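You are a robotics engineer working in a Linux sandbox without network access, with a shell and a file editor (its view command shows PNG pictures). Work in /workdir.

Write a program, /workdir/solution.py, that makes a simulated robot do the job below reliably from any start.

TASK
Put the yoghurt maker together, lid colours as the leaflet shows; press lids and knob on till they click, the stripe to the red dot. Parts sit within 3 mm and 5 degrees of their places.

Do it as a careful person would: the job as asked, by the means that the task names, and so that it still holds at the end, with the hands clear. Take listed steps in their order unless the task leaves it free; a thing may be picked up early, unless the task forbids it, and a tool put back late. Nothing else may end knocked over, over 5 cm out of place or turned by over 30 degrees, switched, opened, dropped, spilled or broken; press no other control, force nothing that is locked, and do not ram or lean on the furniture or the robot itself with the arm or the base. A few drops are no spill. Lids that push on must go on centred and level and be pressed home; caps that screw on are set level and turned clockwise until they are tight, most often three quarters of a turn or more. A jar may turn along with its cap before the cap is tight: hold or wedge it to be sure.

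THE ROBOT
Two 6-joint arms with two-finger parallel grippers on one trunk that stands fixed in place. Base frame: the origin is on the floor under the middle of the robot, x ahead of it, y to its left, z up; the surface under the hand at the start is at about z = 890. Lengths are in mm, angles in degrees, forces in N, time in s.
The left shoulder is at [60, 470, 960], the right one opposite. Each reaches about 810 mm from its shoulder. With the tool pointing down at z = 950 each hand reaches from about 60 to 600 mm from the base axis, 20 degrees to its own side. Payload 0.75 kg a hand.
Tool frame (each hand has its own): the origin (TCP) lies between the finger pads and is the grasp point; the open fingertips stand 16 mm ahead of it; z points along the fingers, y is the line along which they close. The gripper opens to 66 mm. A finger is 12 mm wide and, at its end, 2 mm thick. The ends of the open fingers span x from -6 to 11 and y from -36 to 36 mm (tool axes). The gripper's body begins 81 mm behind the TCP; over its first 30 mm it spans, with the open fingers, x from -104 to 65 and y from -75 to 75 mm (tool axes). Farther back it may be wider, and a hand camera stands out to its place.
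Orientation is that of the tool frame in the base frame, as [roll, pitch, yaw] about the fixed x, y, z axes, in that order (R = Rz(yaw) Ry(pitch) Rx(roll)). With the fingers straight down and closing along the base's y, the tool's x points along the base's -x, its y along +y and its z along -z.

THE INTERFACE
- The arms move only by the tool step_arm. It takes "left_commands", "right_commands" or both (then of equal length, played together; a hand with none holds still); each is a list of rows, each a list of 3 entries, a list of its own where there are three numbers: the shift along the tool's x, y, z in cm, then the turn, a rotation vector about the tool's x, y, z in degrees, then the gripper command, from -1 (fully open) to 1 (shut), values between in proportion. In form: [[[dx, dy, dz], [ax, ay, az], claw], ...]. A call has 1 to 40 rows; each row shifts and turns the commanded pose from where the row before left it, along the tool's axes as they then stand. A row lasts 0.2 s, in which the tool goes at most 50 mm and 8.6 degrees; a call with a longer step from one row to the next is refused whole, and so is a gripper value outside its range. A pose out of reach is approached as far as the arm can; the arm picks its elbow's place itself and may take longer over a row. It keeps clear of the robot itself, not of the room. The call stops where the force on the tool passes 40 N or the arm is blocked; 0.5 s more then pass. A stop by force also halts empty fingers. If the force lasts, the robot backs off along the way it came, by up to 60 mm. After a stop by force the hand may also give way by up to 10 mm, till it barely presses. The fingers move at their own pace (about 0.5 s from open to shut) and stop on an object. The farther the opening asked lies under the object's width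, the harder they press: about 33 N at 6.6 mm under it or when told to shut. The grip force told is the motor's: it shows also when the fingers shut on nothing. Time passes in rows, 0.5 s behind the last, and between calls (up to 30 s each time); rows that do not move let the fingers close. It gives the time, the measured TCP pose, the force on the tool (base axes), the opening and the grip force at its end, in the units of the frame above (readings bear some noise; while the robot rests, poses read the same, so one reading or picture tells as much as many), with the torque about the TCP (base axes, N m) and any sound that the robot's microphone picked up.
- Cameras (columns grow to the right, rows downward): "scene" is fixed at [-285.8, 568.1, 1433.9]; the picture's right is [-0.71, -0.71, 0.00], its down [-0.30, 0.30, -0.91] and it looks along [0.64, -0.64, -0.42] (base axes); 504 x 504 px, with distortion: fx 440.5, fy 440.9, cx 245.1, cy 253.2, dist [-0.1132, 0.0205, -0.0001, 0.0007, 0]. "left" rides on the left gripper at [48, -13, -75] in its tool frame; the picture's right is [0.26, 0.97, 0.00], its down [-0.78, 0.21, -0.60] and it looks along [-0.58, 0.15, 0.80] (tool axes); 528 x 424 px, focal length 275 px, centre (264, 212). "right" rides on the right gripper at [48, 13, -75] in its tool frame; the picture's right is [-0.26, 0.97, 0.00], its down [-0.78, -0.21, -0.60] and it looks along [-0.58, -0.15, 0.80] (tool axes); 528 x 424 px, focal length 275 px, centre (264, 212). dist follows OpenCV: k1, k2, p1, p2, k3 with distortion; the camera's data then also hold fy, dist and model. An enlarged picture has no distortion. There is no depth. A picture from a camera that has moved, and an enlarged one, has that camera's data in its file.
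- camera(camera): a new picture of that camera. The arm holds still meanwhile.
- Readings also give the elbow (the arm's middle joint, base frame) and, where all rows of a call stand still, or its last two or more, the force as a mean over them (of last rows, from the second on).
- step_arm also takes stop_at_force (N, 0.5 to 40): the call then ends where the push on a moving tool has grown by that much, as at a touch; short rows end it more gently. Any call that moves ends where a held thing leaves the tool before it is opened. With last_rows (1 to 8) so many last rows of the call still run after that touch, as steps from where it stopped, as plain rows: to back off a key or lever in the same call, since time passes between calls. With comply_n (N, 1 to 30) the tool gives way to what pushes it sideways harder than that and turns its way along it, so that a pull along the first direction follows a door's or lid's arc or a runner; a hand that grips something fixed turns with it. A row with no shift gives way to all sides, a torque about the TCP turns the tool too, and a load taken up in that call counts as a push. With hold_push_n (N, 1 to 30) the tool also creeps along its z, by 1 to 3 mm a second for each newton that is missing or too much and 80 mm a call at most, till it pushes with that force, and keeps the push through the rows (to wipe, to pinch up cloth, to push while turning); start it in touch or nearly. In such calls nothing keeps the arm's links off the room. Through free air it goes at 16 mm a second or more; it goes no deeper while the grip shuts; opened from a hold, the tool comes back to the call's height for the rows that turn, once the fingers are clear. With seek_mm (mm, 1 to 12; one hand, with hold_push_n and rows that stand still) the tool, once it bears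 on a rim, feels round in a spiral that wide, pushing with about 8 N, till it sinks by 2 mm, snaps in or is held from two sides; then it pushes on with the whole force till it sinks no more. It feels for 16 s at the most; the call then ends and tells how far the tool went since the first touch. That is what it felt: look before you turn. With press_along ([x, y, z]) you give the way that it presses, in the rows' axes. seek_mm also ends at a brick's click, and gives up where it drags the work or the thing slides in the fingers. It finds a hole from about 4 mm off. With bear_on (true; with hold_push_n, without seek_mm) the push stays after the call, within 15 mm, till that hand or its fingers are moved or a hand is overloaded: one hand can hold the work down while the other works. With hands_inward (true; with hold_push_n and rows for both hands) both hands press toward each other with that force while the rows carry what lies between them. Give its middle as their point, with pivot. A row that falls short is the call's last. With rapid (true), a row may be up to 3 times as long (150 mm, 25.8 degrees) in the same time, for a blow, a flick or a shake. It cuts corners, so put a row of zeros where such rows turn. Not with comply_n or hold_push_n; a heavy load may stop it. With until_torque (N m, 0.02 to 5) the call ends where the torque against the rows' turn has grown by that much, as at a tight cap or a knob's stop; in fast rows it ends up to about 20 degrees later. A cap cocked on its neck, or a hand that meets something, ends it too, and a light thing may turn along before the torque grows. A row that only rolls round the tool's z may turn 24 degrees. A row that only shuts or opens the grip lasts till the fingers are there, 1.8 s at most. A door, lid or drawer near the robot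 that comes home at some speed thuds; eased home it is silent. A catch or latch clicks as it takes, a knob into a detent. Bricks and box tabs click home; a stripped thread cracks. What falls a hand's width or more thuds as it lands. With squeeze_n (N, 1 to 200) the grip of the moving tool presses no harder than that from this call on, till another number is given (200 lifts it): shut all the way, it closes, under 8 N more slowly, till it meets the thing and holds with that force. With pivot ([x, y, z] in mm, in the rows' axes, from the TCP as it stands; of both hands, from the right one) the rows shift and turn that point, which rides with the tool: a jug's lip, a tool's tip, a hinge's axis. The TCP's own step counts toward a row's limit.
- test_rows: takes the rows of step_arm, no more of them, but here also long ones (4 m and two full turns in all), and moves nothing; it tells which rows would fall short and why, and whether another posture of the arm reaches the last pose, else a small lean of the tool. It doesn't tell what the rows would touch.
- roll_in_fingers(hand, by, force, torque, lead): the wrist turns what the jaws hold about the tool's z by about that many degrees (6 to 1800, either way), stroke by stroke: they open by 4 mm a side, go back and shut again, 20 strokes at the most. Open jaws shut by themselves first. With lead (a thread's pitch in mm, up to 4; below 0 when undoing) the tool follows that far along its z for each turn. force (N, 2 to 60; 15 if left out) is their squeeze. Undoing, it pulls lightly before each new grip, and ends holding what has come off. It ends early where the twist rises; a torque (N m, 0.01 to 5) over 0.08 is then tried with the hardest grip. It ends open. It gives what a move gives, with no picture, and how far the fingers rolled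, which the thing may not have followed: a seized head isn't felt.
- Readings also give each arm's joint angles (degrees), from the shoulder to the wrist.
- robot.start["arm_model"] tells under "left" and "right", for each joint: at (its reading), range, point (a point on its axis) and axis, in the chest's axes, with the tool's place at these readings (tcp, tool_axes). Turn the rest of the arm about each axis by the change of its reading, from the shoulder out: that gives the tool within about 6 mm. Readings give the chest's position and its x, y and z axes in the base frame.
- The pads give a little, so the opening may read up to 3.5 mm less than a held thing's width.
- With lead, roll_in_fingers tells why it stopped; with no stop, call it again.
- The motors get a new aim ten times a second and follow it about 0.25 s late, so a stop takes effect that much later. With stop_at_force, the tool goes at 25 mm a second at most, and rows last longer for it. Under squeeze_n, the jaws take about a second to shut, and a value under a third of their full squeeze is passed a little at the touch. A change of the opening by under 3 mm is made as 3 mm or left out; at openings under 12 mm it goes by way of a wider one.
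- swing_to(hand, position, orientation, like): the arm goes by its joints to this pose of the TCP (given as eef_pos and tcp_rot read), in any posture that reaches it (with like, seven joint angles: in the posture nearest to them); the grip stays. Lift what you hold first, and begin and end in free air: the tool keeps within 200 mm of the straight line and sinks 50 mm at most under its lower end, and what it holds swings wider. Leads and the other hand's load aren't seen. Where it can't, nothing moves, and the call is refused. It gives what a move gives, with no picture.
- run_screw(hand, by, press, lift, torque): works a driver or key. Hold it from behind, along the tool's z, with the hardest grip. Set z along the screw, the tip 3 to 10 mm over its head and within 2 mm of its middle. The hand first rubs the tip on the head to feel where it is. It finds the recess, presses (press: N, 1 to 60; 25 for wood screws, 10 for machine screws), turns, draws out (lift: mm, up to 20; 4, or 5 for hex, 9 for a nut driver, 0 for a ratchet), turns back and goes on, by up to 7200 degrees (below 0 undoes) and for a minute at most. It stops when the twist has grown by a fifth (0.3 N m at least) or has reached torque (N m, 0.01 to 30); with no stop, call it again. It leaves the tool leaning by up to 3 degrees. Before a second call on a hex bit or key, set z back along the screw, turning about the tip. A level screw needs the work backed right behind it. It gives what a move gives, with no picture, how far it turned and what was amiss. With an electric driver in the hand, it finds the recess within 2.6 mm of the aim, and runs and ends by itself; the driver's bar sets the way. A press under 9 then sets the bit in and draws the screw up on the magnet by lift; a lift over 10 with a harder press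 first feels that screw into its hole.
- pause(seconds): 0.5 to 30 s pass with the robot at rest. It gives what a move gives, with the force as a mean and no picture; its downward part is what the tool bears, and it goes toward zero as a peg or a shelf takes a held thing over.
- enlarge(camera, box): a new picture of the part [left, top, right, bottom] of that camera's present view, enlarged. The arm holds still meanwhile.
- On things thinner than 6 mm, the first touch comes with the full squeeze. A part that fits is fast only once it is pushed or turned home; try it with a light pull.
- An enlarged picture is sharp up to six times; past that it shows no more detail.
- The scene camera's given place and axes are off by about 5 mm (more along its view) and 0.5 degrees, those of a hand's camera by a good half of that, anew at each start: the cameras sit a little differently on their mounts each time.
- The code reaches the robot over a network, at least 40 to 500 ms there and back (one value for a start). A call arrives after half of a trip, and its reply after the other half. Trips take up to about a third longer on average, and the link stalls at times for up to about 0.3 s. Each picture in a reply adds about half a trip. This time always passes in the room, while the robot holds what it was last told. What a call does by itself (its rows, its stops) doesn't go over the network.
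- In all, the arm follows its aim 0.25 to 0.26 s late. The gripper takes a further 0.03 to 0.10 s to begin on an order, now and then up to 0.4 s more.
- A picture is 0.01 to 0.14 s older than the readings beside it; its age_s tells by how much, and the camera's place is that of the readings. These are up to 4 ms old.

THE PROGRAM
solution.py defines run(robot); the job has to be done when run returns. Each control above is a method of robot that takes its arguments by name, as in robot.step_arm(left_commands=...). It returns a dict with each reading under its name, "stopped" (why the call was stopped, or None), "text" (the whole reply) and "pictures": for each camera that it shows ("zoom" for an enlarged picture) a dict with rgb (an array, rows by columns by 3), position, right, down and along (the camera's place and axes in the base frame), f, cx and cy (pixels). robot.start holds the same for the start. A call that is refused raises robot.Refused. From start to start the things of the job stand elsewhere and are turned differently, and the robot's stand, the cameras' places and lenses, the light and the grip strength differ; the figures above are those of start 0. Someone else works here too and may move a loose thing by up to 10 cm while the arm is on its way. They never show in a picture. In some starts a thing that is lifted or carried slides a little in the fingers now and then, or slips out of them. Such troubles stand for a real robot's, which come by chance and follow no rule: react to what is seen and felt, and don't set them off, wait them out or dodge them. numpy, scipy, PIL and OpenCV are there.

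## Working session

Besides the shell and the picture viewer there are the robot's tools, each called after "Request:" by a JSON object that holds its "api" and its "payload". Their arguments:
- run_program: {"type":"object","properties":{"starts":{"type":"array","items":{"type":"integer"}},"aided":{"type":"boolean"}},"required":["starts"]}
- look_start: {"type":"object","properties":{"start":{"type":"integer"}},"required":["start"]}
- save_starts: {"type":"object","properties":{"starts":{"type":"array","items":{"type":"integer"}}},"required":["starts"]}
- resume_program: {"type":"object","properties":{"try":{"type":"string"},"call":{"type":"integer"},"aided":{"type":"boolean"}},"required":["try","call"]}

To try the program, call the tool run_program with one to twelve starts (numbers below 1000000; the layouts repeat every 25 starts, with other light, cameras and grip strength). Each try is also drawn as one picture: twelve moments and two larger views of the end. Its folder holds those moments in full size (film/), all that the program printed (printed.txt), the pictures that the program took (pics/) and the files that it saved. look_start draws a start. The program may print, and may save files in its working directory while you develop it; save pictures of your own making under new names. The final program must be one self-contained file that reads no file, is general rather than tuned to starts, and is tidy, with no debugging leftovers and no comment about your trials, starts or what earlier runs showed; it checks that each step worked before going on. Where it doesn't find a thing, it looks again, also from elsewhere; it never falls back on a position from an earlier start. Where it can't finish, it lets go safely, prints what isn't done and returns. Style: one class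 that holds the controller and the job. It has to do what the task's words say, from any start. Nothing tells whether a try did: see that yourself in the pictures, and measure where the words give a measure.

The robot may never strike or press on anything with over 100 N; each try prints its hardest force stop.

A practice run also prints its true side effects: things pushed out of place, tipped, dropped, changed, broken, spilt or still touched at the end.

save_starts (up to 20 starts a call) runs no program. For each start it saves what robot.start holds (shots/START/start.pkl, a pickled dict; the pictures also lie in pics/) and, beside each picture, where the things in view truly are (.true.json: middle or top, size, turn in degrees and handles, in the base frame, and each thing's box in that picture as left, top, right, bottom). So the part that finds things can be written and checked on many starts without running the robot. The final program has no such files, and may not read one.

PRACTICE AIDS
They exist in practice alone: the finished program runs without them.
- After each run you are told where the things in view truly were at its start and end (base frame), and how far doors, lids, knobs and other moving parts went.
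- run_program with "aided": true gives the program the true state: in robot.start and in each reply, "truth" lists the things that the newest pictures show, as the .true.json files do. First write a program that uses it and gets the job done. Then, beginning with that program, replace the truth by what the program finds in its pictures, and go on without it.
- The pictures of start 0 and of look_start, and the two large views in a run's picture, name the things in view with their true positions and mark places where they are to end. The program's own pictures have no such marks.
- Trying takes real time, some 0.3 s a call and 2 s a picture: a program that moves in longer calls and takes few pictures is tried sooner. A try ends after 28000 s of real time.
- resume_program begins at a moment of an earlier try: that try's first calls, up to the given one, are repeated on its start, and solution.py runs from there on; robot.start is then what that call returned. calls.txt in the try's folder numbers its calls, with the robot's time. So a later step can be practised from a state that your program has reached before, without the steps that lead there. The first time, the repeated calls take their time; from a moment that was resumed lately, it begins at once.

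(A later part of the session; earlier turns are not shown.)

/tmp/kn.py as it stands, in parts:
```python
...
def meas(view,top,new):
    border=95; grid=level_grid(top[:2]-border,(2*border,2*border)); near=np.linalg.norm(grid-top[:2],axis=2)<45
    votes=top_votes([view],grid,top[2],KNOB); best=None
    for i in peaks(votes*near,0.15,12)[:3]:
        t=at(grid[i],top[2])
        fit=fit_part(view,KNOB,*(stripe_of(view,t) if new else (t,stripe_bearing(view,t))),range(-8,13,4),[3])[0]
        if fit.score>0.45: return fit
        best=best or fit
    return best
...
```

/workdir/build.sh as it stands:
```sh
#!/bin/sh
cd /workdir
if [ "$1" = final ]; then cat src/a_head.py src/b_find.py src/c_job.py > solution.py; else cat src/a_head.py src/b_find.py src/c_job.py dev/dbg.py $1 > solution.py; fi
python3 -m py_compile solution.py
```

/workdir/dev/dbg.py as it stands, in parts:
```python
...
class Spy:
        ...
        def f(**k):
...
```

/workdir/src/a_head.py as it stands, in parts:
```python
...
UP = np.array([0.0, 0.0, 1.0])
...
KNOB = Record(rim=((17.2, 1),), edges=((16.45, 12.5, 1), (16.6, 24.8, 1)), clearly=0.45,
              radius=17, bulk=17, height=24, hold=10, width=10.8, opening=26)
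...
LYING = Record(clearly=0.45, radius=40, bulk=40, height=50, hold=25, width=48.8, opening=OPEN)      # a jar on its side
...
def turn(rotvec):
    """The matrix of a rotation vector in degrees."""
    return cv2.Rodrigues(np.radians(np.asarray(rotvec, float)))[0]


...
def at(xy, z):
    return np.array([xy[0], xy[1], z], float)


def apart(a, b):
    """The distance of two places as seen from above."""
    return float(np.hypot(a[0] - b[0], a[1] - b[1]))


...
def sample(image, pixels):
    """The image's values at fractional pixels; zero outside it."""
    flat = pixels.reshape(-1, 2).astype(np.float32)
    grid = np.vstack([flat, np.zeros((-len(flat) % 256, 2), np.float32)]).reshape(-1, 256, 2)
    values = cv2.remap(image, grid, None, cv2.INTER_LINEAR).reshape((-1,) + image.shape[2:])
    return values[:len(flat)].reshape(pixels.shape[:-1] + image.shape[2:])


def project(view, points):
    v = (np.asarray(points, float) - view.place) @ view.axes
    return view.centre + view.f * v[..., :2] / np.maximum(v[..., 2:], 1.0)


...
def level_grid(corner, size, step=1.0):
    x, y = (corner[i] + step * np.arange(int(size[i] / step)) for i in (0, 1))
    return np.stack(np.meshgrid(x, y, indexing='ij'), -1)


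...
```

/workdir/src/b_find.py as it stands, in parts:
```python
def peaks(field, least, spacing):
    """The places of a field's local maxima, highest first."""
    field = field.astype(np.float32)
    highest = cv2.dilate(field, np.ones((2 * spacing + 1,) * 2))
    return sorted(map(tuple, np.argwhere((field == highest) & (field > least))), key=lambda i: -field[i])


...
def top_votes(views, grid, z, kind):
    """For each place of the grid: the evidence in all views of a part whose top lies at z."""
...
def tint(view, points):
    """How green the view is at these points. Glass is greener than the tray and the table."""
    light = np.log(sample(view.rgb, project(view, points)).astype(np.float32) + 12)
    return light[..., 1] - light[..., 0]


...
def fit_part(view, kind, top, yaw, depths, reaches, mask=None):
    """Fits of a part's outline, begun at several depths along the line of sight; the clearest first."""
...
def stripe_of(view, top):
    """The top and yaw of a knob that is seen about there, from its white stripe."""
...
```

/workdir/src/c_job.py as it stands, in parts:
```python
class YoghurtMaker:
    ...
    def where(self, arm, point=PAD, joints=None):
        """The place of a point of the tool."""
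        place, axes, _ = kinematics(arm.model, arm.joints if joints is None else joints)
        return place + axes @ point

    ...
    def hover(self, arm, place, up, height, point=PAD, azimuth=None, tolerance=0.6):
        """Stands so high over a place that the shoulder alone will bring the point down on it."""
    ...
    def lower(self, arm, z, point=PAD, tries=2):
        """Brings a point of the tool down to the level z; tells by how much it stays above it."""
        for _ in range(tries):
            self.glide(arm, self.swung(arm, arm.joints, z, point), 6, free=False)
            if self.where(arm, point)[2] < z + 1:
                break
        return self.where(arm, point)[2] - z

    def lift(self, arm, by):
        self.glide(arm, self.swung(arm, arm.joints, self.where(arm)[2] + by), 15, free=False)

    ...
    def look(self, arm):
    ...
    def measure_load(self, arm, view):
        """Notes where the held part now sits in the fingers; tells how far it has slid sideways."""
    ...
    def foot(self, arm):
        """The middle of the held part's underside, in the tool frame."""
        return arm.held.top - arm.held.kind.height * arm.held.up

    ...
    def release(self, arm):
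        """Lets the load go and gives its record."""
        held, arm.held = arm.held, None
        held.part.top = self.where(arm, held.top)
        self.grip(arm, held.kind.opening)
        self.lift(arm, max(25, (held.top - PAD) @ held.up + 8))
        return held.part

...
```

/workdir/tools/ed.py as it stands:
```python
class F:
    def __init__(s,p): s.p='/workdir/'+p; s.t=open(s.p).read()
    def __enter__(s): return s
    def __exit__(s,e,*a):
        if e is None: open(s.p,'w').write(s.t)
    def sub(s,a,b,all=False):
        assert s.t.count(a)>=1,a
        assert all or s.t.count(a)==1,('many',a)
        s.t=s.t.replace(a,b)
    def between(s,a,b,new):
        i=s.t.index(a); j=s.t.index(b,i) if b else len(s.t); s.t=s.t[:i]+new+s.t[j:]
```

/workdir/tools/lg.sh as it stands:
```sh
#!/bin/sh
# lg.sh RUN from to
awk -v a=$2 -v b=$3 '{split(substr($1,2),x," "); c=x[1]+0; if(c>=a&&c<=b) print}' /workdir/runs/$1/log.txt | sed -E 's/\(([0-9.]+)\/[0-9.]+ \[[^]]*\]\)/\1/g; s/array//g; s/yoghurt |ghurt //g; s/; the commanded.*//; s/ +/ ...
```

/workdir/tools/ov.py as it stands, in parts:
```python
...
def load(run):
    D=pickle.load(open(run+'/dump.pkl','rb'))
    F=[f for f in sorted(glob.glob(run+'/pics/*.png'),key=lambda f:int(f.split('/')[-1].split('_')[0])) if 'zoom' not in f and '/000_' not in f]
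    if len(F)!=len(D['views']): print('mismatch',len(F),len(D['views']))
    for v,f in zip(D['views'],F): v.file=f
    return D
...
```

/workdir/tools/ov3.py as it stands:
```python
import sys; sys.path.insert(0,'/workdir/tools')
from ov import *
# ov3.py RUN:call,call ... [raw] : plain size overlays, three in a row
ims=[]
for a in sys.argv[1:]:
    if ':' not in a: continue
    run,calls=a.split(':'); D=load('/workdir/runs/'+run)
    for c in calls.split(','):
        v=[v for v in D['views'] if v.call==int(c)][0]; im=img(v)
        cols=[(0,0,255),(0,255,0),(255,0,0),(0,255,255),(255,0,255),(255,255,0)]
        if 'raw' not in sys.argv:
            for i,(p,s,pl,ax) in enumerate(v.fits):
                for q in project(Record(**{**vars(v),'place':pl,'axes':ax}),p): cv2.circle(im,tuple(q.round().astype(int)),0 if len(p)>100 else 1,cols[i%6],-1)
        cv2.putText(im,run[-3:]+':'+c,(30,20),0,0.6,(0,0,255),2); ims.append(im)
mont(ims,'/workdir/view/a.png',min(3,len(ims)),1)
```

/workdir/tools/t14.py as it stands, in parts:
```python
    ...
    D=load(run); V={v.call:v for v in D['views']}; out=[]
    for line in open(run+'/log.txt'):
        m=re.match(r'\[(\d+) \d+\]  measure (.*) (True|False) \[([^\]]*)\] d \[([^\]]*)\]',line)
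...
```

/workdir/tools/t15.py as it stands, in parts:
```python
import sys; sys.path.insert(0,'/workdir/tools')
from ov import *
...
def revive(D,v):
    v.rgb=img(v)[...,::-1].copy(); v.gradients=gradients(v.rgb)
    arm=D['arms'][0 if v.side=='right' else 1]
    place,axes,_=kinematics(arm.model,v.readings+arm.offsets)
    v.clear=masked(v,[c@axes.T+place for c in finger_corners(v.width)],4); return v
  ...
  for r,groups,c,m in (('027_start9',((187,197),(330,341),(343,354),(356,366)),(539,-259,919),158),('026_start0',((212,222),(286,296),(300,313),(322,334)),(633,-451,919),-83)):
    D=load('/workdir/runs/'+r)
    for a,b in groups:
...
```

View /workdir/view/a.png

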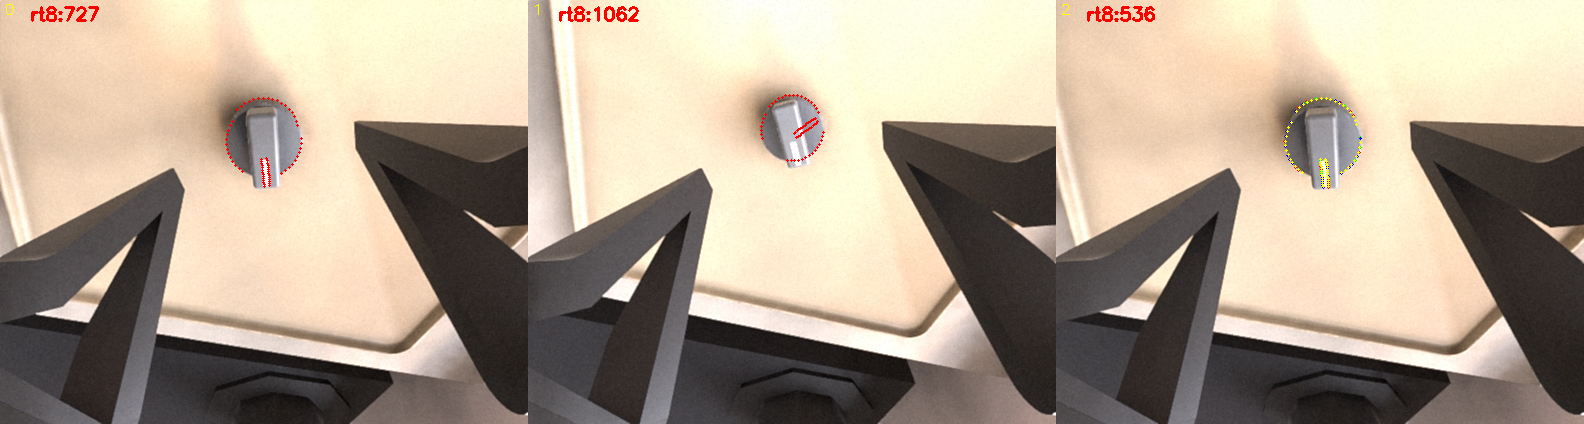

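```bash
cd /workdir && cat > /tmp/kn2.py <<'EOF'
import sys,re,glob; sys.path.insert(0,'/workdir/tools')
from t15 import *
for run,c in (('027_start8',727),('027_start8',1062),('032_start8',536)):
    l=[l for l in open('/workdir/runs/'+run+'/log.txt') if 'measure knob' in l and l.startswith('[%d '%c)][0]
    m=re.search(r'\[ *([-\d.]+) +([-\d.]+) +([-\d.]+) *\]',l[l.index('knob'):]); top0=np.array(list(map(float,m.groups())))
    D=load('/workdir/runs/'+run); view=revive(D,[v for v in D['views'] if v.call==c][0])
    for dz in (-5,0,5):
        top=top0+[0,0,dz]
        border=95; grid=level_grid(top[:2]-border,(2*border,2*border)); near=np.linalg.norm(grid-top[:2],axis=2)<45
        votes=top_votes([view],grid,top[2],KNOB)
        for i in peaks(votes*near,0.15,12)[:3]:
            t=at(grid[i],top[2]); s=stripe_of(view,t)
            print(c,dz,(t-top0).round(1),round(votes[i],2),(s[0]-top0).round(1),round(s[1]),[round(f.score,2) for f in fit_part(view,KNOB,*s,(-4,0,4,8),[3])])
EOF
python3 /tmp/kn2.py
```

```text
727 -5 [ 5.  7. -5.] 0.81 [ 8.9 -2.3 -5. ] -160 [0.38, 0.37, 0.36, 0.36]
727 0 [3. 3. 0.] 0.82 [-0.  -0.2  0. ] -160 [0.67, 0.67, 0.67, 0.66]
727 5 [4. 3. 5.] 0.85 [2.2 0.6 5. ] -159 [0.68, 0.67, 0.67, 0.67]
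1062 -5 [ 1.  2. -5.] 0.76 [11.   0.5 -5. ] -150 [0.33, 0.33, 0.33, 0.32]
1062 0 [1. 1. 0.] 0.82 [-0.7 -0.6  0. ] -149 [0.63, 0.63, 0.62, 0.62]
1062 5 [2. 2. 5.] 0.85 [ 0.8 -0.1  5. ] -148 [0.63, 0.62, 0.62, 0.61]
536 -5 [ 6.  6. -5.] 0.81 [ 9.2 -2.3 -5. ] -160 [0.39, 0.36, 0.35, 0.34]
536 0 [3. 3. 0.] 0.83 [ 0.2 -0.2  0. ] -160 [0.68, 0.68, 0.67, 0.66]
536 5 [4. 3. 5.] 0.86 [2.5 0.8 5. ] -159 [0.68, 0.67, 0.67, 0.67]
```

```bash
cd /workdir && sed -i "s/range(-8,13,4),\[3\]/(-4,0,4,8),[3]/; s/for dz in (-5,0,5)/for dz in (-8,-4,6)/" /tmp/kn.py && for r in 16 19; do sed -i -E "s/(brightest = \(ridge \* \(np.linalg.norm\(grid, axis=2\) < )[0-9]+/\1$r/" src/b_find.py; python3 /tmp/kn.py | grep -E ">0\.[0-4]|^\[" | cut -c1-400; done
```

```text
027_start8 686 0.74>0.74(0,0.1) 688 0.64>0.64(2,1.6) 705 0.73>0.73(0,0.2) 707 0.35>0.62(2,1.0) 723 0.75>0.76(1,0.2) 725 0.70>0.68(1,0.4) 727 0.21>0.67(0,0.3) 1060 0.74>0.73(1,0.4) 1062 0.43>0.33(149,8.5) 1078 0.73>0.73(0,0.2) 1080 0.45>0.64(0,0.5) 1096 0.75>0.75(0,0.1) 1098 0.63>0.63(2,0.7) 1114 0.72>0.72(0,0.2) 1116 0.44>0.62(2,0.7) 1132 0.71>0.71(0,0.2) 1134 0.27>0.65(1,0.8)
[300. 269. 297.]
026_start1 601 0.79>0.80(1,0.2) 605 0.77>0.76(1,0.3) 607 0.76>0.77(0,0.1) 626 0.84>0.15(82,10.1)
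027_start8 686 0.74>0.74(0,0.1) 688 0.64>0.64(2,1.6) 705 0.73>0.73(0,0.2) 707 0.35>0.62(2,1.0) 723 0.75>0.76(1,0.2) 725 0.70>0.68(1,0.4) 727 0.21>0.67(0,0.3) 1060 0.74>0.73(1,0.4) 1062 0.43>0.33(149,8.5) 1078 0.73>0.73(0,0.2) 1080 0.45>0.64(0,0.5) 1096 0.75>0.75(0,0.1) 1098 0.63>0.63(2,0.7) 1114 0.72>0.72(0,0.2) 1116 0.44>0.62(2,0.7) 1132 0.71>0.71(0,0.2) 1134 0.27>0.65(1,0.8)
[300. 269. 296.]
```

```bash
cd /workdir && sed -i -E "s/(brightest = \(ridge \* \(np.linalg.norm\(grid, axis=2\) < )[0-9]+/\116/" src/b_find.py && grep -n "brightest =" src/b_find.py; for r in runs/032*; do echo $r; grep -E "SETBACK|NEWPLACE|end cpu" $r/log.txt | cut -c1-200; grep -E " land " $r/log.txt | awk '{printf "%s:%s ", substr($(NF-3),1,1), $NF} END {print ""}'; done
```

```text
206:    brightest = (ridge * (np.linalg.norm(grid, axis=2) < 16)).argmax()
runs/032_start0
[20 38]   #NEWPLACE yoghurt maker base [504.0, -54.0, 913.0] -88.0 0
[22 42]   #NEWPLACE yoghurt maker base [450.0, -58.0, 913.0] -88.0 0
[380 730]   #NEWPLACE red jar lid [392.0, 282.0, 900.0] -87.0 0
[381 730] !! SETBACK RuntimeError: the part is not where it was seen
[561 1079] end cpu 21.670134786000002 ('black', 'green', 'blue', 'purple', 'red', 'orange', 'yellow')
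j:6 j:5 j:5 j:11 j:7 j:5 j:5 l:6 l:7 l:5 l:4 l:17 l:14 l:10 l:5 k:7 c:7 
runs/032_start13
[22 38]   #NEWPLACE yoghurt maker base [485.0, -46.0, 913.0] -87.0 0
[24 42]   #NEWPLACE yoghurt maker base [421.0, -39.0, 913.0] -86.0 0
[531 948] end cpu 19.267559536 ('black', 'green', 'blue', 'purple', 'red', 'orange', 'yellow')
j:5 j:5 j:6 j:5 j:5 j:8 j:5 l:14 l:4 l:6 l:4 l:6 l:8 l:14 l:8 k:4 c:7 
runs/032_start14
[19 38]   #NEWPLACE yoghurt maker base [477.0, -49.0, 913.0] -90.0 0
[21 42]   #NEWPLACE yoghurt maker base [436.0, -45.0, 913.0] -88.0 0
[467 943] !! SETBACK RuntimeError: the part is not where it was seen
[485 989] !! SETBACK RuntimeError: the part is not where it was seen
[501 1020] !! SETBACK RuntimeError: the part is not where it was seen
[514 1040] !! SETBACK RuntimeError: no knob is in sight
[597 1217] end cpu 36.04895988 ('black', 'green', 'blue', 'purple', 'red', 'orange', 'yellow')
j:5 j:11 j:6 j:6 j:6 j:6 j:5 l:5 l:5 l:13 l:11 l:6 l:4 l:4 l:4 k:17 c:6 
runs/032_start15
[19 40]   #NEWPLACE yoghurt maker base [501.0, -50.0, 913.0] -87.0 0
[21 45]   #NEWPLACE yoghurt maker base [433.0, -44.0, 913.0] -86.0 0
[602 1226] end cpu 20.613334588 ('black', 'green', 'blue', 'purple', 'red', 'orange', 'yellow')
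j:11 j:9 j:11 j:8 j:10 j:12 j:7 l:12 l:19 l:8 l:7 l:5 l:11 l:10 l:8 k:21 c:10 
runs/032_start16
[23 42]   #NEWPLACE yoghurt maker base [537.0, -56.0, 913.0] -89.0 0
[25 48]   #NEWPLACE yoghurt maker base [447.0, -55.0, 913.0] -88.0 0
[458 883]   #NEWPLACE purple jar lid [438.0, 151.0, 900.0] -88.0 0
[459 883] !! SETBACK RuntimeError: the part is not where it was seen
[600 1162] end cpu 22.523564099 ('black', 'green', 'blue', 'purple', 'red', 'orange', 'yellow')
j:5 j:10 j:5 j:6 j:11 j:9 j:9 l:5 l:8 l:7 l:5 l:6 l:6 l:14 l:5 k:42 c:8 
runs/032_start8
[22 37]   #NEWPLACE yoghurt maker base [467.0, -56.0, 913.0] -95.0 0
[24 39]   #NEWPLACE yoghurt maker base [457.0, -58.0, 913.0] -95.0 0
[597 1023] end cpu 21.463586972 ('black', 'green', 'blue', 'purple', 'red', 'orange', 'yellow')
j:7 j:8 j:9 j:9 j:6 j:11 j:8 l:17 l:9 l:11 l:10 l:11 l:18 l:4 l:10 k:8 c:13 
```

```bash
cd /workdir && awk '/== the knob/,/== the cover/' runs/032_start16/log.txt | sed -E 's/array//g; s/ +/ /g' | grep -v " load " | cut -c1-150 | head -50;  awk '/== the knob/,/== the cover/' runs/032_start15/log.txt | sed -E 's/array//g; s/ +/ /g' | grep -v " load " | cut -c1-150 | tail -22
```

```text
[499 984] == the knob
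[502 991] measure knob True [ 517.58 -348.57 916.51] d [-0.42 0.43 -1.49] 0.77 0.79 0.78 0.78 
[506 1004] measure knob True [ 517.24 -350.29 921.19] d [-0.34 -1.71 4.67] 0.73 0.72 0.71 0.69 
[508 1006] measure knob True [ 517.85 -350.13 920.64] d [ 0.61 0.15 -0.54] 0.73 0.74 0.74 0.73 
[511 1011] hover [ 517.85 -350.13 910.64] calls 2 miss [ 0.37 -0.21] h 24.0 tilt 0 
[512 1014] lower right none calls 1 above 0.4 miss [ 1.01 -0.16] F [-5.5, -1.9, 2.0]
[513 1015] grip 10.9 moved [ 0. 0.1 -0.3]
[517 1024] base (([478.56, -54.58, 937.49]), 3.0, ([-0., 0.])) 0.80 ('TRUE', ([476.98, -53.95]), 2.0)
[522 1031] hover [336.76 -62.04 930.49] calls 4 miss [-0.44 -0.05] h 10.8 tilt 0 
[523 1031] drift [0.71 0.79 0. ]
[525 1034] hover [337.47 -61.25 930.49] calls 2 miss [-0.06 0.3 ] h 10.9 tilt 0 
[528 1038] lower right knob calls 2 above 1.0 miss [0.48 1. ] F [-9.6, -14.4, -1.6]
[535 1049] hover [337.47 -61.25 930.49] calls 6 miss [0.38 0.83] h 11.5 tilt 0 
[538 1053] lower right knob calls 2 above 0.6 miss [0.48 2.02] F [-3.4, -5.0, 2.3]
[541 1058] hover [337.47 -61.25 930.49] calls 2 miss [ 0.38 -0.07] h 11.6 tilt 0 
[544 1062] lower right knob calls 2 above -0.2 miss [0.56 0.78] F [-6.8, -10.7, -1.1]
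[546 1065] hover [337.47 -61.25 930.49] calls 1 miss [-0.2 0.12] h 10.8 tilt 0 
[549 1069] lower right knob calls 2 above 2.0 miss [-0.06 1.05] F [-5.3, -7.5, 3.5]
[555 1078] hover [337.47 -61.25 930.49] calls 5 miss [0.26 0.27] h 12.0 tilt 0 
[558 1082] lower right knob calls 2 above 1.8 miss [0.3 1.08] F [-4.0, -4.5, 2.4]
[562 1089] hover [337.47 -61.25 930.49] calls 3 miss [-0.26 0.23] h 11.7 tilt 0 
[565 1093] lower right knob calls 2 above 1.9 miss [-0.13 0.6 ] F [-8.6, -13.1, 0.5]
[565 1093] land knob True calls 42
[566 1095] press moved [-0.94 -0.03 -9.17] F [7.2, 10.5, 21.1] False
[567 1096] TEXT step_arm ['heard: snap']
[567 1096] press moved [ -0.84 0.15 -10.18] F [0.4, 1.6, 19.8] True
[568 1098] press moved [ 0.23 0.48 -6.75] F [-3.5, -5.3, -4.3] True
[568 1098] release foot [337.52 -60.25 922.68]
[572 1103] base (([478.64, -53.4 , 937.94]), 3.2, ([-0., 0.])) 0.64 ('TRUE', ([475.96, -53.43]), 3.0)
[572 1103] measure knob True [336.94 -61.45 947.14] d [-0.95 -1.19 0.47] 0.84 0.84 0.83 0.82 
[572 1103] spot [-141.93 -0.26] -0.2124231070572522
[572 1103] == the cover
[531 1083] hover [ 474.51 -276.5 911.13] calls 1 miss [-0.34 -0.34] h 23.5 tilt 0 
[532 1086] lower right none calls 1 above -0.5 miss [-0.04 -0.17] F [-8.8, -3.6, 1.3]
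[533 1088] grip 10.9 moved [ 0.09 -0.02 -0.51]
[538 1102] base (([463.47, -40.39, 937.29]), 4.8, ([-0., 0.])) 0.79 ('TRUE', ([462.93, -41.91]), 4.0)
[542 1109] hover [321.96 -52.2 930.29] calls 3 miss [-0.12 0.14] h 8.7 tilt 0 
[543 1109] drift [0.91 1.08 0. ]
[544 1112] hover [322.87 -51.12 930.29] calls 1 miss [-0.39 0. ] h 10.1 tilt 0 
[547 1116] lower right knob calls 2 above 1.0 miss [0.17 1.46] F [-7.5, -14.8, -1.1]
[551 1123] hover [322.87 -51.12 930.29] calls 3 miss [0.06 0.35] h 11.5 tilt 0 
[554 1128] lower right knob calls 2 above 1.0 miss [-0.45 0.98] F [-2.6, -5.4, 3.9]
[561 1140] hover [322.87 -51.12 930.29] calls 6 miss [-0.36 -0.33] h 9.6 tilt 0 
[564 1144] lower right knob calls 2 above 1.2 miss [-0.66 0.1 ] F [-2.4, -6.7, 2.8]
[564 1144] land knob True calls 21
[565 1147] press moved [ 0.9 -0.05 -5.32] F [0.6, 0.6, 17.8] False
[566 1148] TEXT step_arm ['heard: snap']
[566 1148] press moved [ 1. 0.25 -6.12] F [-4.4, -7.6, 18.1] True
[567 1150] press moved [ 0.65 -0. -6.13] F [-8.2, -12.3, -6.5] True
[567 1150] release foot [322.81 -51.1 922.39]
[571 1156] base (([462.08, -39.56, 938.29]), 4.9, ([-0., 0.])) 0.66 ('TRUE', ([462.93, -41.91]), 4.0)
[571 1156] measure knob True [322.37 -51.54 946.54] d [-0.52 -0.58 0.15] 0.83 0.83 0.83 0.78 
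[571 1156] spot [-140.22 -0.05] -0.07967010350981774
[571 1156] == the cover
```

```bash
cd /workdir && cat > /tmp/ac.py <<'EOF'
import glob,re,numpy as np
P={}; first={}
for log in glob.glob('/workdir/runs/0[23]*/log.txt'):
    if int(log.split('/')[-2][:3])<26: continue
    prev=None
    for l in open(log):
        m=re.search(r'lower (\w+) (\w+) calls \d+ above ([-\d.]+) miss \[ *([-\d.]+) +([-\d.]+)',l)
        if m and m[2]!='none':
            miss=np.array([float(m[4]),float(m[5])]); k=(m[1],m[2])
            if float(m[3])<7 and np.linalg.norm(miss)<5:
                if prev is not None: P.setdefault(k,[]).append((prev,miss))
                else: first.setdefault(k,[]).append(miss)
                prev=miss
        if ' land ' in l or '==' in l: prev=None
for k,v in first.items():
    v=np.array(v); print(k,len(v),'first mean',v.mean(0).round(2),'sd',v.std(0).round(2))
for k,v in P.items():
    v=np.array(v); a,b=v[:,0],v[:,1]; g=(a*b).sum()/(a*a).sum()
    print(k,len(v),'gain %.2f'%g,'ok<1 now %.2f'%(np.linalg.norm(b,axis=1)<1).mean(),[ (x,round((np.linalg.norm(b-x*a,axis=1)<1).mean(),2)) for x in (0.2,0.35,0.5)])
EOF
python3 /tmp/ac.py
```

```text
('right', 'jar') 189 first mean [0.6  0.16] sd [0.59 0.59]
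('right', 'lid') 92 first mean [0.27 0.36] sd [0.73 0.76]
('left', 'lid') 53 first mean [ 0.13 -0.38] sd [0.53 0.67]
('right', 'knob') 27 first mean [0.81 0.06] sd [1.3  0.92]
('left', 'cover') 16 first mean [-0.3  -0.17] sd [0.86 0.78]
('right', 'lid') 63 gain 0.42 ok<1 now 0.51 [(0.2, np.float64(0.56)), (0.35, np.float64(0.63)), (0.5, np.float64(0.63))]
('left', 'lid') 34 gain 0.40 ok<1 now 0.56 [(0.2, np.float64(0.74)), (0.35, np.float64(0.76)), (0.5, np.float64(0.79))]
('right', 'knob') 55 gain 0.80 ok<1 now 0.35 [(0.2, np.float64(0.49)), (0.35, np.float64(0.56)), (0.5, np.float64(0.58))]
('right', 'jar') 18 gain 0.01 ok<1 now 0.39 [(0.2, np.float64(0.44)), (0.35, np.float64(0.39)), (0.5, np.float64(0.39))]
```

```bash
cd /workdir && cat dev/x_drop.py; cat > /tmp/e2.py <<'EOF'
import sys; sys.path.insert(0,'/workdir/tools')
from ed import *
with F('src/c_job.py') as f:
    f.between('        blocked = 0\n','    def release(self, arm):','''        aim, blocked = place, 0
        for _ in range(7):
            self.hover(arm, aim, arm.held.up, 12, self.foot(arm), azimuth, min(0.6, tolerance / 2))
            if self.measure_load(arm, self.look(arm)) < 0.9:
                above = self.lower(arm, place[2] - depth, self.foot(arm))
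                miss = at(self.where(arm, self.foot(arm)) - place, 0)
                if above < 7 and np.linalg.norm(miss) < tolerance:
                    return True
                self.lift(arm, 12 + depth - above)
                if above < 7:
                    # A part of each miss comes again the next time.
                    aim = aim - 0.4 * np.clip(miss, -2, 2)
                else:
                    blocked += 1
                if blocked == 3:
                    break
        return False

''')
EOF
python3 /tmp/e2.py; grep -h "measure yoghurt jar LYING" runs/03[01]*/log.txt | cut -c1-70
```

```text
class Drop(Debug):
    drops=0
    rng=np.random.default_rng(int(abs(hash(0))))
    def carry_over(s,arm,spot,z,azimuth=None):
        left=sum(k is WELL for k in s.contents)
        if arm.held.kind is JAR and (left==2 and s.drops==0 or left==1 and s.drops<5):
            s.drops+=1; rng=s.rng; held=arm.held; ym=arm.middle[1]
            for _ in range(200):
                P=np.array([rng.uniform(530,640),ym+rng.uniform(-75,75),934.]) if rng.random()<0.9 else np.array([rng.uniform(710,760),ym+rng.uniform(-75,30),932.])
                if any(apart(P,p.top)<85 for p in s.loose(arm)): continue
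                d=rng.uniform(0,360); m=np.sin(np.radians(62))*heading(d)+np.cos(np.radians(62))*UP
                R0=Rotation.align_vectors([m],[held.up])[0].as_matrix(); mid=held.top-34*held.up
                As=sorted((turn(a*m)@R0 for a in range(0,360,10)),key=lambda A:A[2,2])
                As=[A for A in As if A[2,2]<-0.6 and s.posture(arm,P,A[2],mid,bearing(A[:,0])) is not None]
                if As: break
            A=As[0]; say('!! DROP',P,'mouth %.0f'%wrap(d))
            s.hover(arm,P,A[2],15,mid,bearing(A[:,0]),5); s.lower(arm,P[2],mid,1)
            arm.held=None; arm.parts={}; s.grip(arm,OPEN); s.lift(arm,30)
            raise RuntimeError('dropped on purpose')
        return super().carry_over(arm,spot,z,azimuth)
    def prepare_left(s): pass
    def read_leaflet(s): pass
    def fit_lid(s,w): pass
    def fit_knob(s): pass
    def fit_cover(s): pass
    def far_first(s,arm): s.plan=['']*7; return super().far_first(s.right)
_D=Debug
def run(robot):
    Drop.rng=np.random.default_rng(int(abs(robot.start['right_eef_pos'][0]*1000+robot.start['right_eef_pos'][1]*10)))
    job=Drop(Spy(robot)); t=time.process_time()
    try: job.work()
    finally:
        for v in VIEWS:
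            for k in('gradients','clear','beside_fingers','rgb'): vars(v).pop(k,None)
        pickle.dump(dict(views=VIEWS,moves=MOVES,arms=[job.right,job.left]),open('dump.pkl','wb')); say('end cpu',time.process_time()-t,job.plan)
[213 392]  measure yoghurt jar LYING 165 True [ 603.48 -356.09  942.03
[215 394]  measure yoghurt jar LYING 165 True [ 603.89 -356.05  941.58
[260 489]  measure yoghurt jar LYING 276 True [ 545.28 -361.84  942.17
[262 491]  measure yoghurt jar LYING 276 True [ 545.14 -361.74  942.28
[311 618]  measure yoghurt jar LYING 268 True [ 600.44 -244.68  942.13
[313 620]  measure yoghurt jar LYING 268 True [ 600.67 -244.64  942.19
[221 442]  measure yoghurt jar LYING 136 True [ 783. -302.  944.] d [5
[223 444]  measure yoghurt jar LYING 136 True [ 783. -302.  944.] d [0
[226 450]  measure yoghurt jar LYING 136 True [ 783. -302.  944.] d [0
[228 453]  measure yoghurt jar LYING 136 True [ 783. -302.  944.] d [0
[231 459]  measure yoghurt jar LYING 136 True [ 784. -302.  944.] d [1
[233 461]  measure yoghurt jar LYING 136 True [ 783. -301.  944.] d [-
[236 467]  measure yoghurt jar LYING 136 True [ 784. -302.  944.] d [ 
[238 470]  measure yoghurt jar LYING 136 True [ 784. -302.  944.] d [0
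[241 476]  measure yoghurt jar LYING 132 True [ 784. -302.  944.] d [0
[243 478]  measure yoghurt jar LYING 136 True [ 784. -302.  944.] d [0
[246 484]  measure yoghurt jar LYING 136 True [ 783. -301.  944.] d [-
[248 487]  measure yoghurt jar LYING 136 True [ 783. -302.  944.] d [ 
[251 492]  measure yoghurt jar LYING 136 True [ 784. -302.  944.] d [1
[253 495]  measure yoghurt jar LYING 136 True [ 784. -302.  944.] d [0
[256 501]  measure yoghurt jar LYING 136 True [ 784. -302.  944.] d [0
[258 503]  measure yoghurt jar LYING 136 True [ 784. -302.  944.] d [0
[227 434]  measure yoghurt jar LYING 132 True [ 567. -285.  944.] d [1
[229 436]  measure yoghurt jar LYING 132 True [ 567. -285.  944.] d [0
[278 564]  measure yoghurt jar LYING 280 True [ 606. -390.  944.] d [2
[280 566]  measure yoghurt jar LYING 280 True [ 606. -389.  944.] d [0
[332 705]  measure yoghurt jar LYING 248 True [ 581. -298.  944.] d [1
[334 707]  measure yoghurt jar LYING 248 True [ 581. -298.  944.] d [0
[382 833]  measure yoghurt jar LYING 216 True [ 702. -311.  944.] d [-
[384 835]  measure yoghurt jar LYING 216 True [ 703. -310.  944.] d [1
[433 961]  measure yoghurt jar LYING 196 True [ 586. -267.  944.] d [0
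[435 963]  measure yoghurt jar LYING 196 True [ 586. -267.  944.] d [0
[211 405]  measure yoghurt jar LYING 240 True [ 706. -322.  944.] d [-
[213 407]  measure yoghurt jar LYING 240 True [ 707. -322.  944.] d [1
```

```bash
cd /workdir && sed -e 's/rng.uniform(530,640),ym+rng.uniform(-75,75),934.\]) if rng.random()<0.9/rng.uniform(520,620),ym+rng.uniform(-75,75),937.]) if rng.random()<1.9/' -e 's/d=rng.uniform(0,360); m=np.sin(np.radians(62))\*heading(d)+np.cos(np.radians(62))\*UP/d=rng.uniform(-50,80); m=np.sin(np.radians(50))*heading(d)+np.cos(np.radians(50))*UP/' -e 's/range(200)/range(400)/; s/s.drops<5/s.drops<4/' dev/x_drop.py > dev/x_drop2.py && ./build.sh dev/x_drop2.py && diff dev/x_drop.py dev/x_drop2.py | grep '^>' | cut -c1-160
```

```text
>         if arm.held.kind is JAR and (left==2 and s.drops==0 or left==1 and s.drops<4):
>             for _ in range(400):
>                 P=np.array([rng.uniform(520,620),ym+rng.uniform(-75,75),937.]) if rng.random()<1.9 else np.array([rng.uniform(710,760),ym+rng.uniform(-75,30),
>                 d=rng.uniform(-50,80); m=np.sin(np.radians(50))*heading(d)+np.cos(np.radians(50))*UP
```

Request:
{"api": "run_program", "payload": {"starts": [1,5], "aided": true}}

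```text
start 1: the program ran to its end; ended at 1014 s after 479 calls; force stops 0; side effects: none; picture: runs/033_start1/film.png
truly, at the start (base frame, mm): yoghurt maker base middle [468.0, -20.0, 913.0], turned -88.0 degrees; yoghurt jar middle [625.0, -215.0, 928.0], turned -90.0 degrees; yoghurt jar middle [625.0, -300.0, 928.0], turned -90.0 degrees; yoghurt jar middle [625.0, -385.0, 928.0], turned -90.0 degrees; yoghurt jar middle [545.0, -215.0, 928.0], turned -90.0 degrees; yoghurt jar middle [545.0, -300.0, 928.0], turned -90.0 degrees; yoghurt jar middle [550.0, -403.0, 928.0], turned -80.0 degrees; yoghurt jar middle [465.0, -215.0, 928.0], turned -90.0 degrees; yoghurt maker cover middle [551.0, 273.0, 948.0], turned -89.0 degrees; red jar lid middle [379.0, 360.0, 900.0], turned -89.0 degrees; orange jar lid middle [385.0, -215.0, 900.0], turned -90.0 degrees; yellow jar lid middle [382.0, 180.0, 900.0], turned -89.0 degrees; green jar lid middle [385.0, -385.0, 900.0], turned -90.0 degrees; blue jar lid middle [465.0, -385.0, 900.0], turned -90.0 degrees; purple jar lid middle [359.0, 290.0, 900.0], turned 91.0 degrees; black jar lid middle [385.0, -300.0, 900.0], turned -90.0 degrees
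truly, at the end (base frame, mm): yoghurt maker base middle [422.0, -42.0, 913.0], turned -86.0 degrees; yoghurt jar middle [458.0, -112.0, 960.0], turned -72.0 degrees; yoghurt jar middle [393.0, -81.0, 960.0], turned -59.0 degrees; yoghurt jar middle [387.0, -9.0, 960.0], turned -47.0 degrees; yoghurt jar middle [517.0, -71.0, 960.0], turned -77.0 degrees; yoghurt jar middle [446.0, 32.0, 960.0], turned -56.0 degrees; yoghurt jar middle [511.0, 1.0, 960.0], turned -41.0 degrees; yoghurt jar middle [453.0, -40.0, 960.0], turned -77.0 degrees; yoghurt maker cover middle [551.0, 273.0, 948.0], turned -89.0 degrees; red jar lid middle [379.0, 360.0, 900.0], turned -89.0 degrees; orange jar lid middle [385.0, -215.0, 900.0], turned -90.0 degrees; yellow jar lid middle [382.0, 180.0, 900.0], turned -89.0 degrees; green jar lid middle [385.0, -385.0, 900.0], turned -90.0 degrees; blue jar lid middle [465.0, -385.0, 900.0], turned -90.0 degrees; purple jar lid middle [359.0, 290.0, 900.0], turned 91.0 degrees; black jar lid middle [385.0, -300.0, 900.0], turned -90.0 degrees
jar 5: dropped on purpose
jar 4: dropped on purpose
jar 4: dropped on purpose
jar 4: dropped on purpose
Not fitted: 7 of the lids, the knob, the cover

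start 5: the program ran to its end; ended at 915 s after 414 calls; force stops 0; side effects: none; picture: runs/033_start5/film.png
truly, at the start (base frame, mm): yoghurt maker base middle [521.0, -9.0, 913.0], turned -97.0 degrees; yoghurt jar middle [625.0, -215.0, 928.0], turned -90.0 degrees; yoghurt jar middle [628.0, -290.0, 928.0], turned -10.0 degrees; yoghurt jar middle [751.0, -400.0, 924.0], turned -136.0 degrees; yoghurt jar middle [545.0, -215.0, 928.0], turned -90.0 degrees; yoghurt jar middle [545.0, -300.0, 928.0], turned -90.0 degrees; yoghurt jar middle [545.0, -385.0, 928.0], turned -90.0 degrees; yoghurt jar middle [462.0, -191.0, 928.0], turned 39.0 degrees; yoghurt maker cover middle [555.0, 280.0, 948.0], turned -90.0 degrees; red jar lid middle [385.0, 370.0, 900.0], turned -90.0 degrees; orange jar lid middle [385.0, -215.0, 900.0], turned -90.0 degrees; yellow jar lid middle [385.0, 190.0, 900.0], turned -90.0 degrees; green jar lid middle [367.0, -405.0, 900.0], turned -38.0 degrees; blue jar lid middle [465.0, -385.0, 900.0], turned -90.0 degrees; purple jar lid middle [385.0, 280.0, 900.0], turned -90.0 degrees; black jar lid middle [385.0, -300.0, 900.0], turned -90.0 degrees
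truly, at the end (base frame, mm): yoghurt maker base middle [432.0, -31.0, 913.0], turned -95.0 degrees; yoghurt jar middle [396.0, -65.0, 960.0], turned 64.0 degrees; yoghurt jar middle [402.0, 7.0, 960.0], turned 27.0 degrees; yoghurt jar middle [455.0, -106.0, 960.0], turned -99.0 degrees; yoghurt jar middle [521.0, -75.0, 960.0], turned -77.0 degrees; yoghurt jar middle [468.0, 38.0, 960.0], turned -57.0 degrees; yoghurt jar middle [526.0, -4.0, 960.0], turned -55.0 degrees; yoghurt jar middle [461.0, -34.0, 960.0], turned 56.0 degrees; yoghurt maker cover middle [555.0, 280.0, 948.0], turned -90.0 degrees; red jar lid middle [385.0, 370.0, 900.0], turned -90.0 degrees; orange jar lid middle [385.0, -215.0, 900.0], turned -90.0 degrees; yellow jar lid middle [385.0, 190.0, 900.0], turned -90.0 degrees; green jar lid middle [367.0, -405.0, 900.0], turned -38.0 degrees; blue jar lid middle [465.0, -385.0, 900.0], turned -90.0 degrees; purple jar lid middle [385.0, 280.0, 900.0], turned -90.0 degrees; black jar lid middle [385.0, -300.0, 900.0], turned -90.0 degrees
jar 5: dropped on purpose
jar 4: dropped on purpose
jar 4: dropped on purpose
jar 4: dropped on purpose
Not fitted: 7 of the lids, the knob, the cover
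```

```bash
cd /workdir && for r in runs/033*; do echo $r; grep -E "DROP|SETBACK|LYING|roomiest|release foot|TEXT" $r/log.txt | awk '/DROP/{p=1} p' | sed -E 's/yoghurt //; s/ d \[[^]]*\]//; s/ +/ /g; s/TRUE.*jar/TRUE/' | grep -v "on purpose" | cut -c1-150 | head -48; done
```

```text
runs/033_start1
[174 284] !! DROP [ 569.08 -359.75 937. ] mouth -23
[212 374] release foot [ 466.19 -109.93 924.17]
[219 385] measure jar LYING 340 True [ 602. -357. 944.] TRUE [592.0, -359.0] yaw -110.0 tilt 90 z [884.0, 954.0]
[221 386] measure jar LYING 340 True [ 602. -357. 944.] TRUE [592.0, -359.0] yaw -110.0 tilt 90 z [884.0, 954.0]
[221 386] roomiest tried 1 up [-0.25 -0.26 -0.93] az-radial -28
[229 415] roomiest tried 1 up [-0.26 0. -0.97] az-radial -168
[233 428] release foot [ 552.15 -296.37 894.74]
[240 445] measure jar LYING 212 True [ 554.75 -292.38 944. ] TRUE [544.0, -296.0] yaw 122.0 tilt 90 z [885.0, 953.0]
[242 447] measure jar LYING 212 True [ 554.75 -292.38 944. ] TRUE [544.0, -296.0] yaw 122.0 tilt 90 z [885.0, 953.0]
[242 447] roomiest tried 1 up [-0.71 0. -0.71] az-radial -168
[256 487] release foot [ 553.12 -297.17 894.48]
[269 508] !! DROP [ 573.15 -283.4 937. ] mouth -35
[292 569] measure jar LYING 320 True [ 585. -302. 944.] TRUE [578.0, -307.0] yaw -129.0 tilt 91 z [884.0, 953.0]
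[294 571] measure jar LYING 320 True [ 585. -302. 944.] TRUE [578.0, -307.0] yaw -129.0 tilt 91 z [884.0, 953.0]
[294 571] roomiest tried 1 up [-0.61 -0.5 -0.61] az-radial -31
[309 624] release foot [ 551.92 -299.09 895.08]
[321 644] !! DROP [ 610.33 -357.09 937. ] mouth 63
[342 684] measure jar LYING 60 True [ 634. -336. 944.] TRUE [623.0, -344.0] yaw -31.0 tilt 90 z [886.0, 952.0]
[344 685] measure jar LYING 60 True [ 634. -337. 944.] TRUE [623.0, -344.0] yaw -31.0 tilt 90 z [886.0, 952.0]
[344 685] roomiest tried 1 up [-0.22 0.5 -0.84] az-radial 39
[351 701] roomiest tried 1 up [-0.26 0. -0.97] az-radial -168
[355 715] release foot [ 551.37 -301.04 895.03]
[362 732] measure jar LYING 220 True [ 561.16 -294.04 944. ] TRUE [550.0, -299.0] yaw 129.0 tilt 90 z [886.0, 953.0]
[364 734] measure jar LYING 220 True [ 560.16 -295.04 944. ] TRUE [550.0, -299.0] yaw 129.0 tilt 90 z [886.0, 953.0]
[364 734] roomiest tried 1 up [-0.71 0. -0.71] az-radial -159
[377 774] release foot [ 551.59 -301.12 895.18]
[391 796] !! DROP [ 587.99 -271.34 937. ] mouth -43
[415 861] measure jar LYING 320 True [ 619. -271. 944.] TRUE [612.0, -275.0] yaw -129.0 tilt 90 z [891.0, 947.0]
[417 863] measure jar LYING 320 True [ 619. -271. 944.] TRUE [612.0, -275.0] yaw -129.0 tilt 90 z [891.0, 947.0]
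[417 863] roomiest tried 1 up [-0.22 -0.5 -0.84] az-radial -52
[425 891] roomiest tried 1 up [-0.26 0. -0.97] az-radial -168
[429 903] release foot [ 550.81 -303.12 893.16]
[436 920] measure jar LYING 208 True [ 550.35 -303.06 944. ] TRUE [540.0, -307.0] yaw 119.0 tilt 90 z [885.0, 953.0]
[438 922] measure jar LYING 208 True [ 550.35 -302.06 944. ] TRUE [540.0, -307.0] yaw 119.0 tilt 90 z [885.0, 953.0]
[438 922] roomiest tried 1 up [-0.71 0. -0.71] az-radial -171
[453 964] release foot [ 551.64 -305.21 894.49]
[473 996] release foot [401.36 -78.37 924.14]
runs/033_start5
[172 312] !! DROP [ 600.49 -305.34 937. ] mouth -49
[212 408] release foot [ 456.93 -109.58 924.04]
[219 420] measure jar LYING 308 True [ 610. -333. 944.] TRUE [609.0, -330.0] yaw -142.0 tilt 91 z [893.0, 944.0]
[221 422] measure jar LYING 308 True [ 610. -333. 944.] TRUE [609.0, -330.0] yaw -142.0 tilt 91 z [893.0, 944.0]
[221 422] roomiest tried 1 up [-0.61 -0.5 -0.61] az-radial -39
[235 476] release foot [ 545.54 -302.75 895.54]
[248 500] !! DROP [ 595.42 -263.11 937. ] mouth 76
[269 545] measure jar LYING 252 True [ 648. -247. 944.] TRUE [646.0, -247.0] yaw -15.0 tilt 91 z [884.0, 953.0]
[271 547] measure jar LYING 252 True [ 648. -247. 944.] TRUE [646.0, -247.0] yaw -15.0 tilt 91 z [884.0, 953.0]
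[271 547] roomiest tried 1 up [-0.71 0. -0.71] az-radial -129
[285 593] release foot [ 543.24 -306.46 895.72]
[299 619] !! DROP [ 610.31 -336.73 937. ] mouth 73
[320 664] measure jar LYING 260 True [ 619. -300. 944.] TRUE [618.0, -299.0] yaw 170.0 tilt 90 z [885.0, 953.0]
[322 666] measure jar LYING 264 True [ 620. -300. 944.] TRUE [618.0, -299.0] yaw 170.0 tilt 90 z [885.0, 953.0]
[322 666] roomiest tried 1 up [-0.71 0. -0.71] az-radial -113
[336 714] release foot [ 543.1 -305.71 894.58]
[349 738] !! DROP [ 532.04 -233.94 937. ] mouth -49
[372 804] measure jar LYING 308 True [ 535. -263. 944.] TRUE [534.0, -261.0] yaw 35.0 tilt 90 z [892.0, 946.0]
[374 806] measure jar LYING 308 True [ 535. -263. 944.] TRUE [534.0, -261.0] yaw 35.0 tilt 90 z [892.0, 946.0]
[374 806] roomiest tried 1 up [-0.71 0. -0.71] az-radial -76
[387 856] release foot [ 541.63 -307.13 894.18]
[408 895] release foot [398.24 -68.92 925.35]
```

```bash
cd /workdir && tools/lg.sh 033_start5 285 300 200 | grep -E "measure|load"; tools/lg.sh 033_start5 336 348 200 | grep -E "measure|load";  tools/lg.sh 033_start5 387 414 200 | grep -E "measure|load"; python3 tools/ov3.py 033_start5:269,320,372 raw
```

```text
[291 604] measure jar True [ 543.59 -314.92 966.22] d [-0.26 -8.34 4.22] 0.09 0.09 0.07 0.07 TRUE jar [545.0, -309.0] yaw 90.0 tilt 180 z [894.0, 962.0]
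[293 606] measure jar True [ 542.72 -314.04 957.93] d [-0.87 0.88 -8.29] 0.09 0.11 0.12 0.13 TRUE jar [545.0, -309.0] yaw 90.0 tilt 180 z [894.0, 962.0]
[342 724] measure jar True [ 542.73 -307.06 963.06] d [-1.22 -1.28 1.06] 0.73 0.73 0.73 0.72 TRUE jar [543.0, -303.0] yaw -1.0 tilt 0 z [894.0, 962.0]
[344 727] measure jar True [ 542.74 -306.7 961.46] d [ 0.01 0.36 -1.61] 0.70 0.71 0.71 0.71 TRUE jar [543.0, -303.0] yaw -1.0 tilt 0 z [894.0, 962.0]
[393 867] measure jar True [ 538.47 -310.66 962.85] d [-4.16 -3.44 0.85] 0.76 0.76 0.76 0.75 TRUE jar [538.0, -307.0] yaw 33.0 tilt 0 z [894.0, 962.0]
[395 869] measure jar True [ 538.43 -310.57 961.99] d [-0.04 0.08 -0.86] 0.73 0.73 0.74 0.74 TRUE jar [538.0, -307.0] yaw 33.0 tilt 0 z [894.0, 962.0]
[401 883] load [14.84 0.66 -6.35] d [-0.56 0.66 2.37] at [ 362.88 -113.47 1092.08] 0.75 0.75 0.74 0.74 0.74 0.74 0.73 0.74 0.72 0.73 0.22 0.20 TRUE jar [360.0, -109.0] yaw 64.0 tilt 0 z [1025.0, 1093.
[406 890] load [15.03 0.66 -6.37] d [ 0.19 0. -0.02] at [ 397.72 -70.33 1012.09] 0.79 0.79 0.79 0.79 0.79 0.79 0.78 0.78 0.29 0.34 0.11 0.25 TRUE jar [396.0, -66.0] yaw 64.0 tilt 1 z [945.0, 1014.0]
[412 901] measure jar True [397.73 -68.85 994.58] d [-1.43 -0.25 1.23] 0.79 0.79 0.79 0.79 TRUE jar [396.0, -65.0] yaw 64.0 tilt 0 z [926.0, 994.0]
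```

View /workdir/view/a.png

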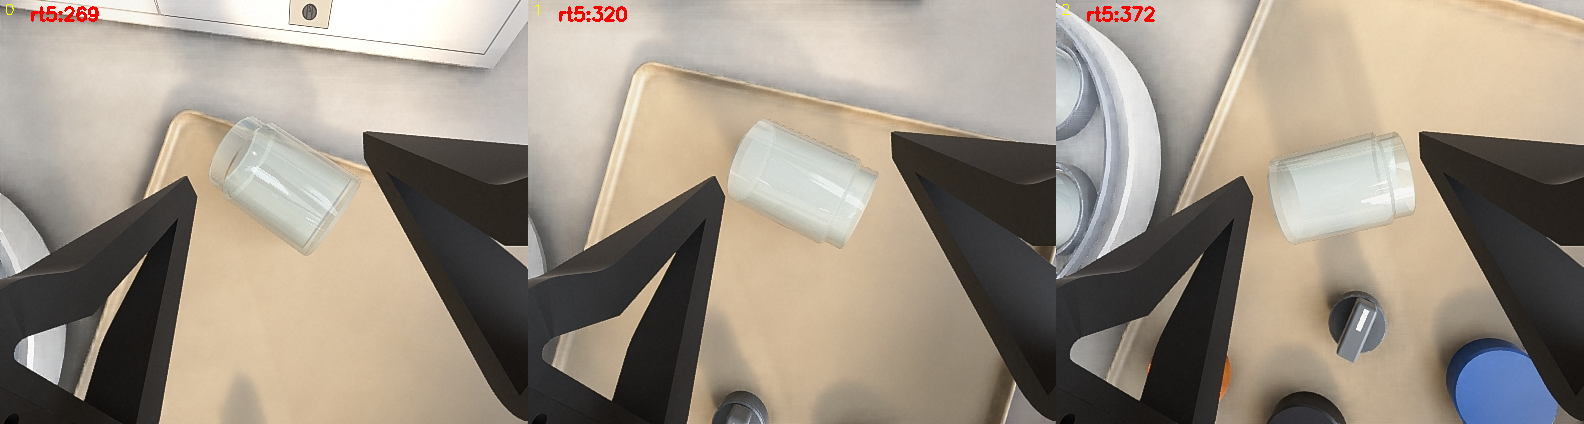

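```bash
cd /workdir && cat > /tmp/ly.py <<'EOF'
import sys,re,glob,pickle; sys.path.insert(0,'/workdir/tools')
from t15 import *
S=[]
for log in sorted(glob.glob('/workdir/runs/03*/log.txt')+glob.glob('/workdir/runs/029*/log.txt')):
    run=log.rsplit('/',1)[0]
    L=[l for l in open(log) if 'jar LYING' in l and ' True ' in l]
    if not L: continue
    D=load(run); last=None; n=0
    for l in L:
        c=int(l[1:].split()[0]); m=re.search(r'LYING ([-\d]+) True \[ *([-\d.]+) +([-\d.]+) +([-\d.]+) *\]',l)
        yaw,*top=map(float,m.groups()); top=np.array(top)
        n=n+1 if last is not None and apart(last,top)<5 else 0; last=top
        if n>1: continue
        v=revive(D,[v for v in D['views'] if v.call==c][0])
        S.append(dict(run=run[-11:],call=c,yaw=yaw,top=top,view=Record(**{k:getattr(v,k) for k in('rgb','place','axes','f','centre','clear','gradients')}),n=n))
pickle.dump(S,open('/tmp/lying.pkl','wb'))
ims=[]
grid=level_grid((-48,-36),(96,72),0.5)
for i,s in enumerate(S):
    if s['n']: continue
    P=s['top']-25*UP+grid@turn([0,0,s['yaw']])[:,:2].T
    im=sample(s['view'].rgb,project(s['view'],P))[...,::-1].transpose(1,0,2).copy()
    t=tint(s['view'],P).T; t=np.clip((t-np.median(t[50:90,50:140]))*900+200,0,255).astype(np.uint8)
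    im=np.vstack([im,np.dstack([t]*3)]); cv2.putText(im,str(i),(3,14),0,0.5,(0,0,255),1); ims.append(im)
while len(ims)%7: ims.append(ims[0]*0)
cv2.imwrite('/workdir/view/a.png',np.vstack([np.hstack(ims[i:i+7]) for i in range(0,len(ims),7)])); print(len(S),[(i,s['run'],s['call']) for i,s in enumerate(S) if s['call'] in(269,271)])
EOF
python3 /tmp/ly.py
```

```text
42 [(36, '/033_start5', 269), (37, '/033_start5', 271)]
```

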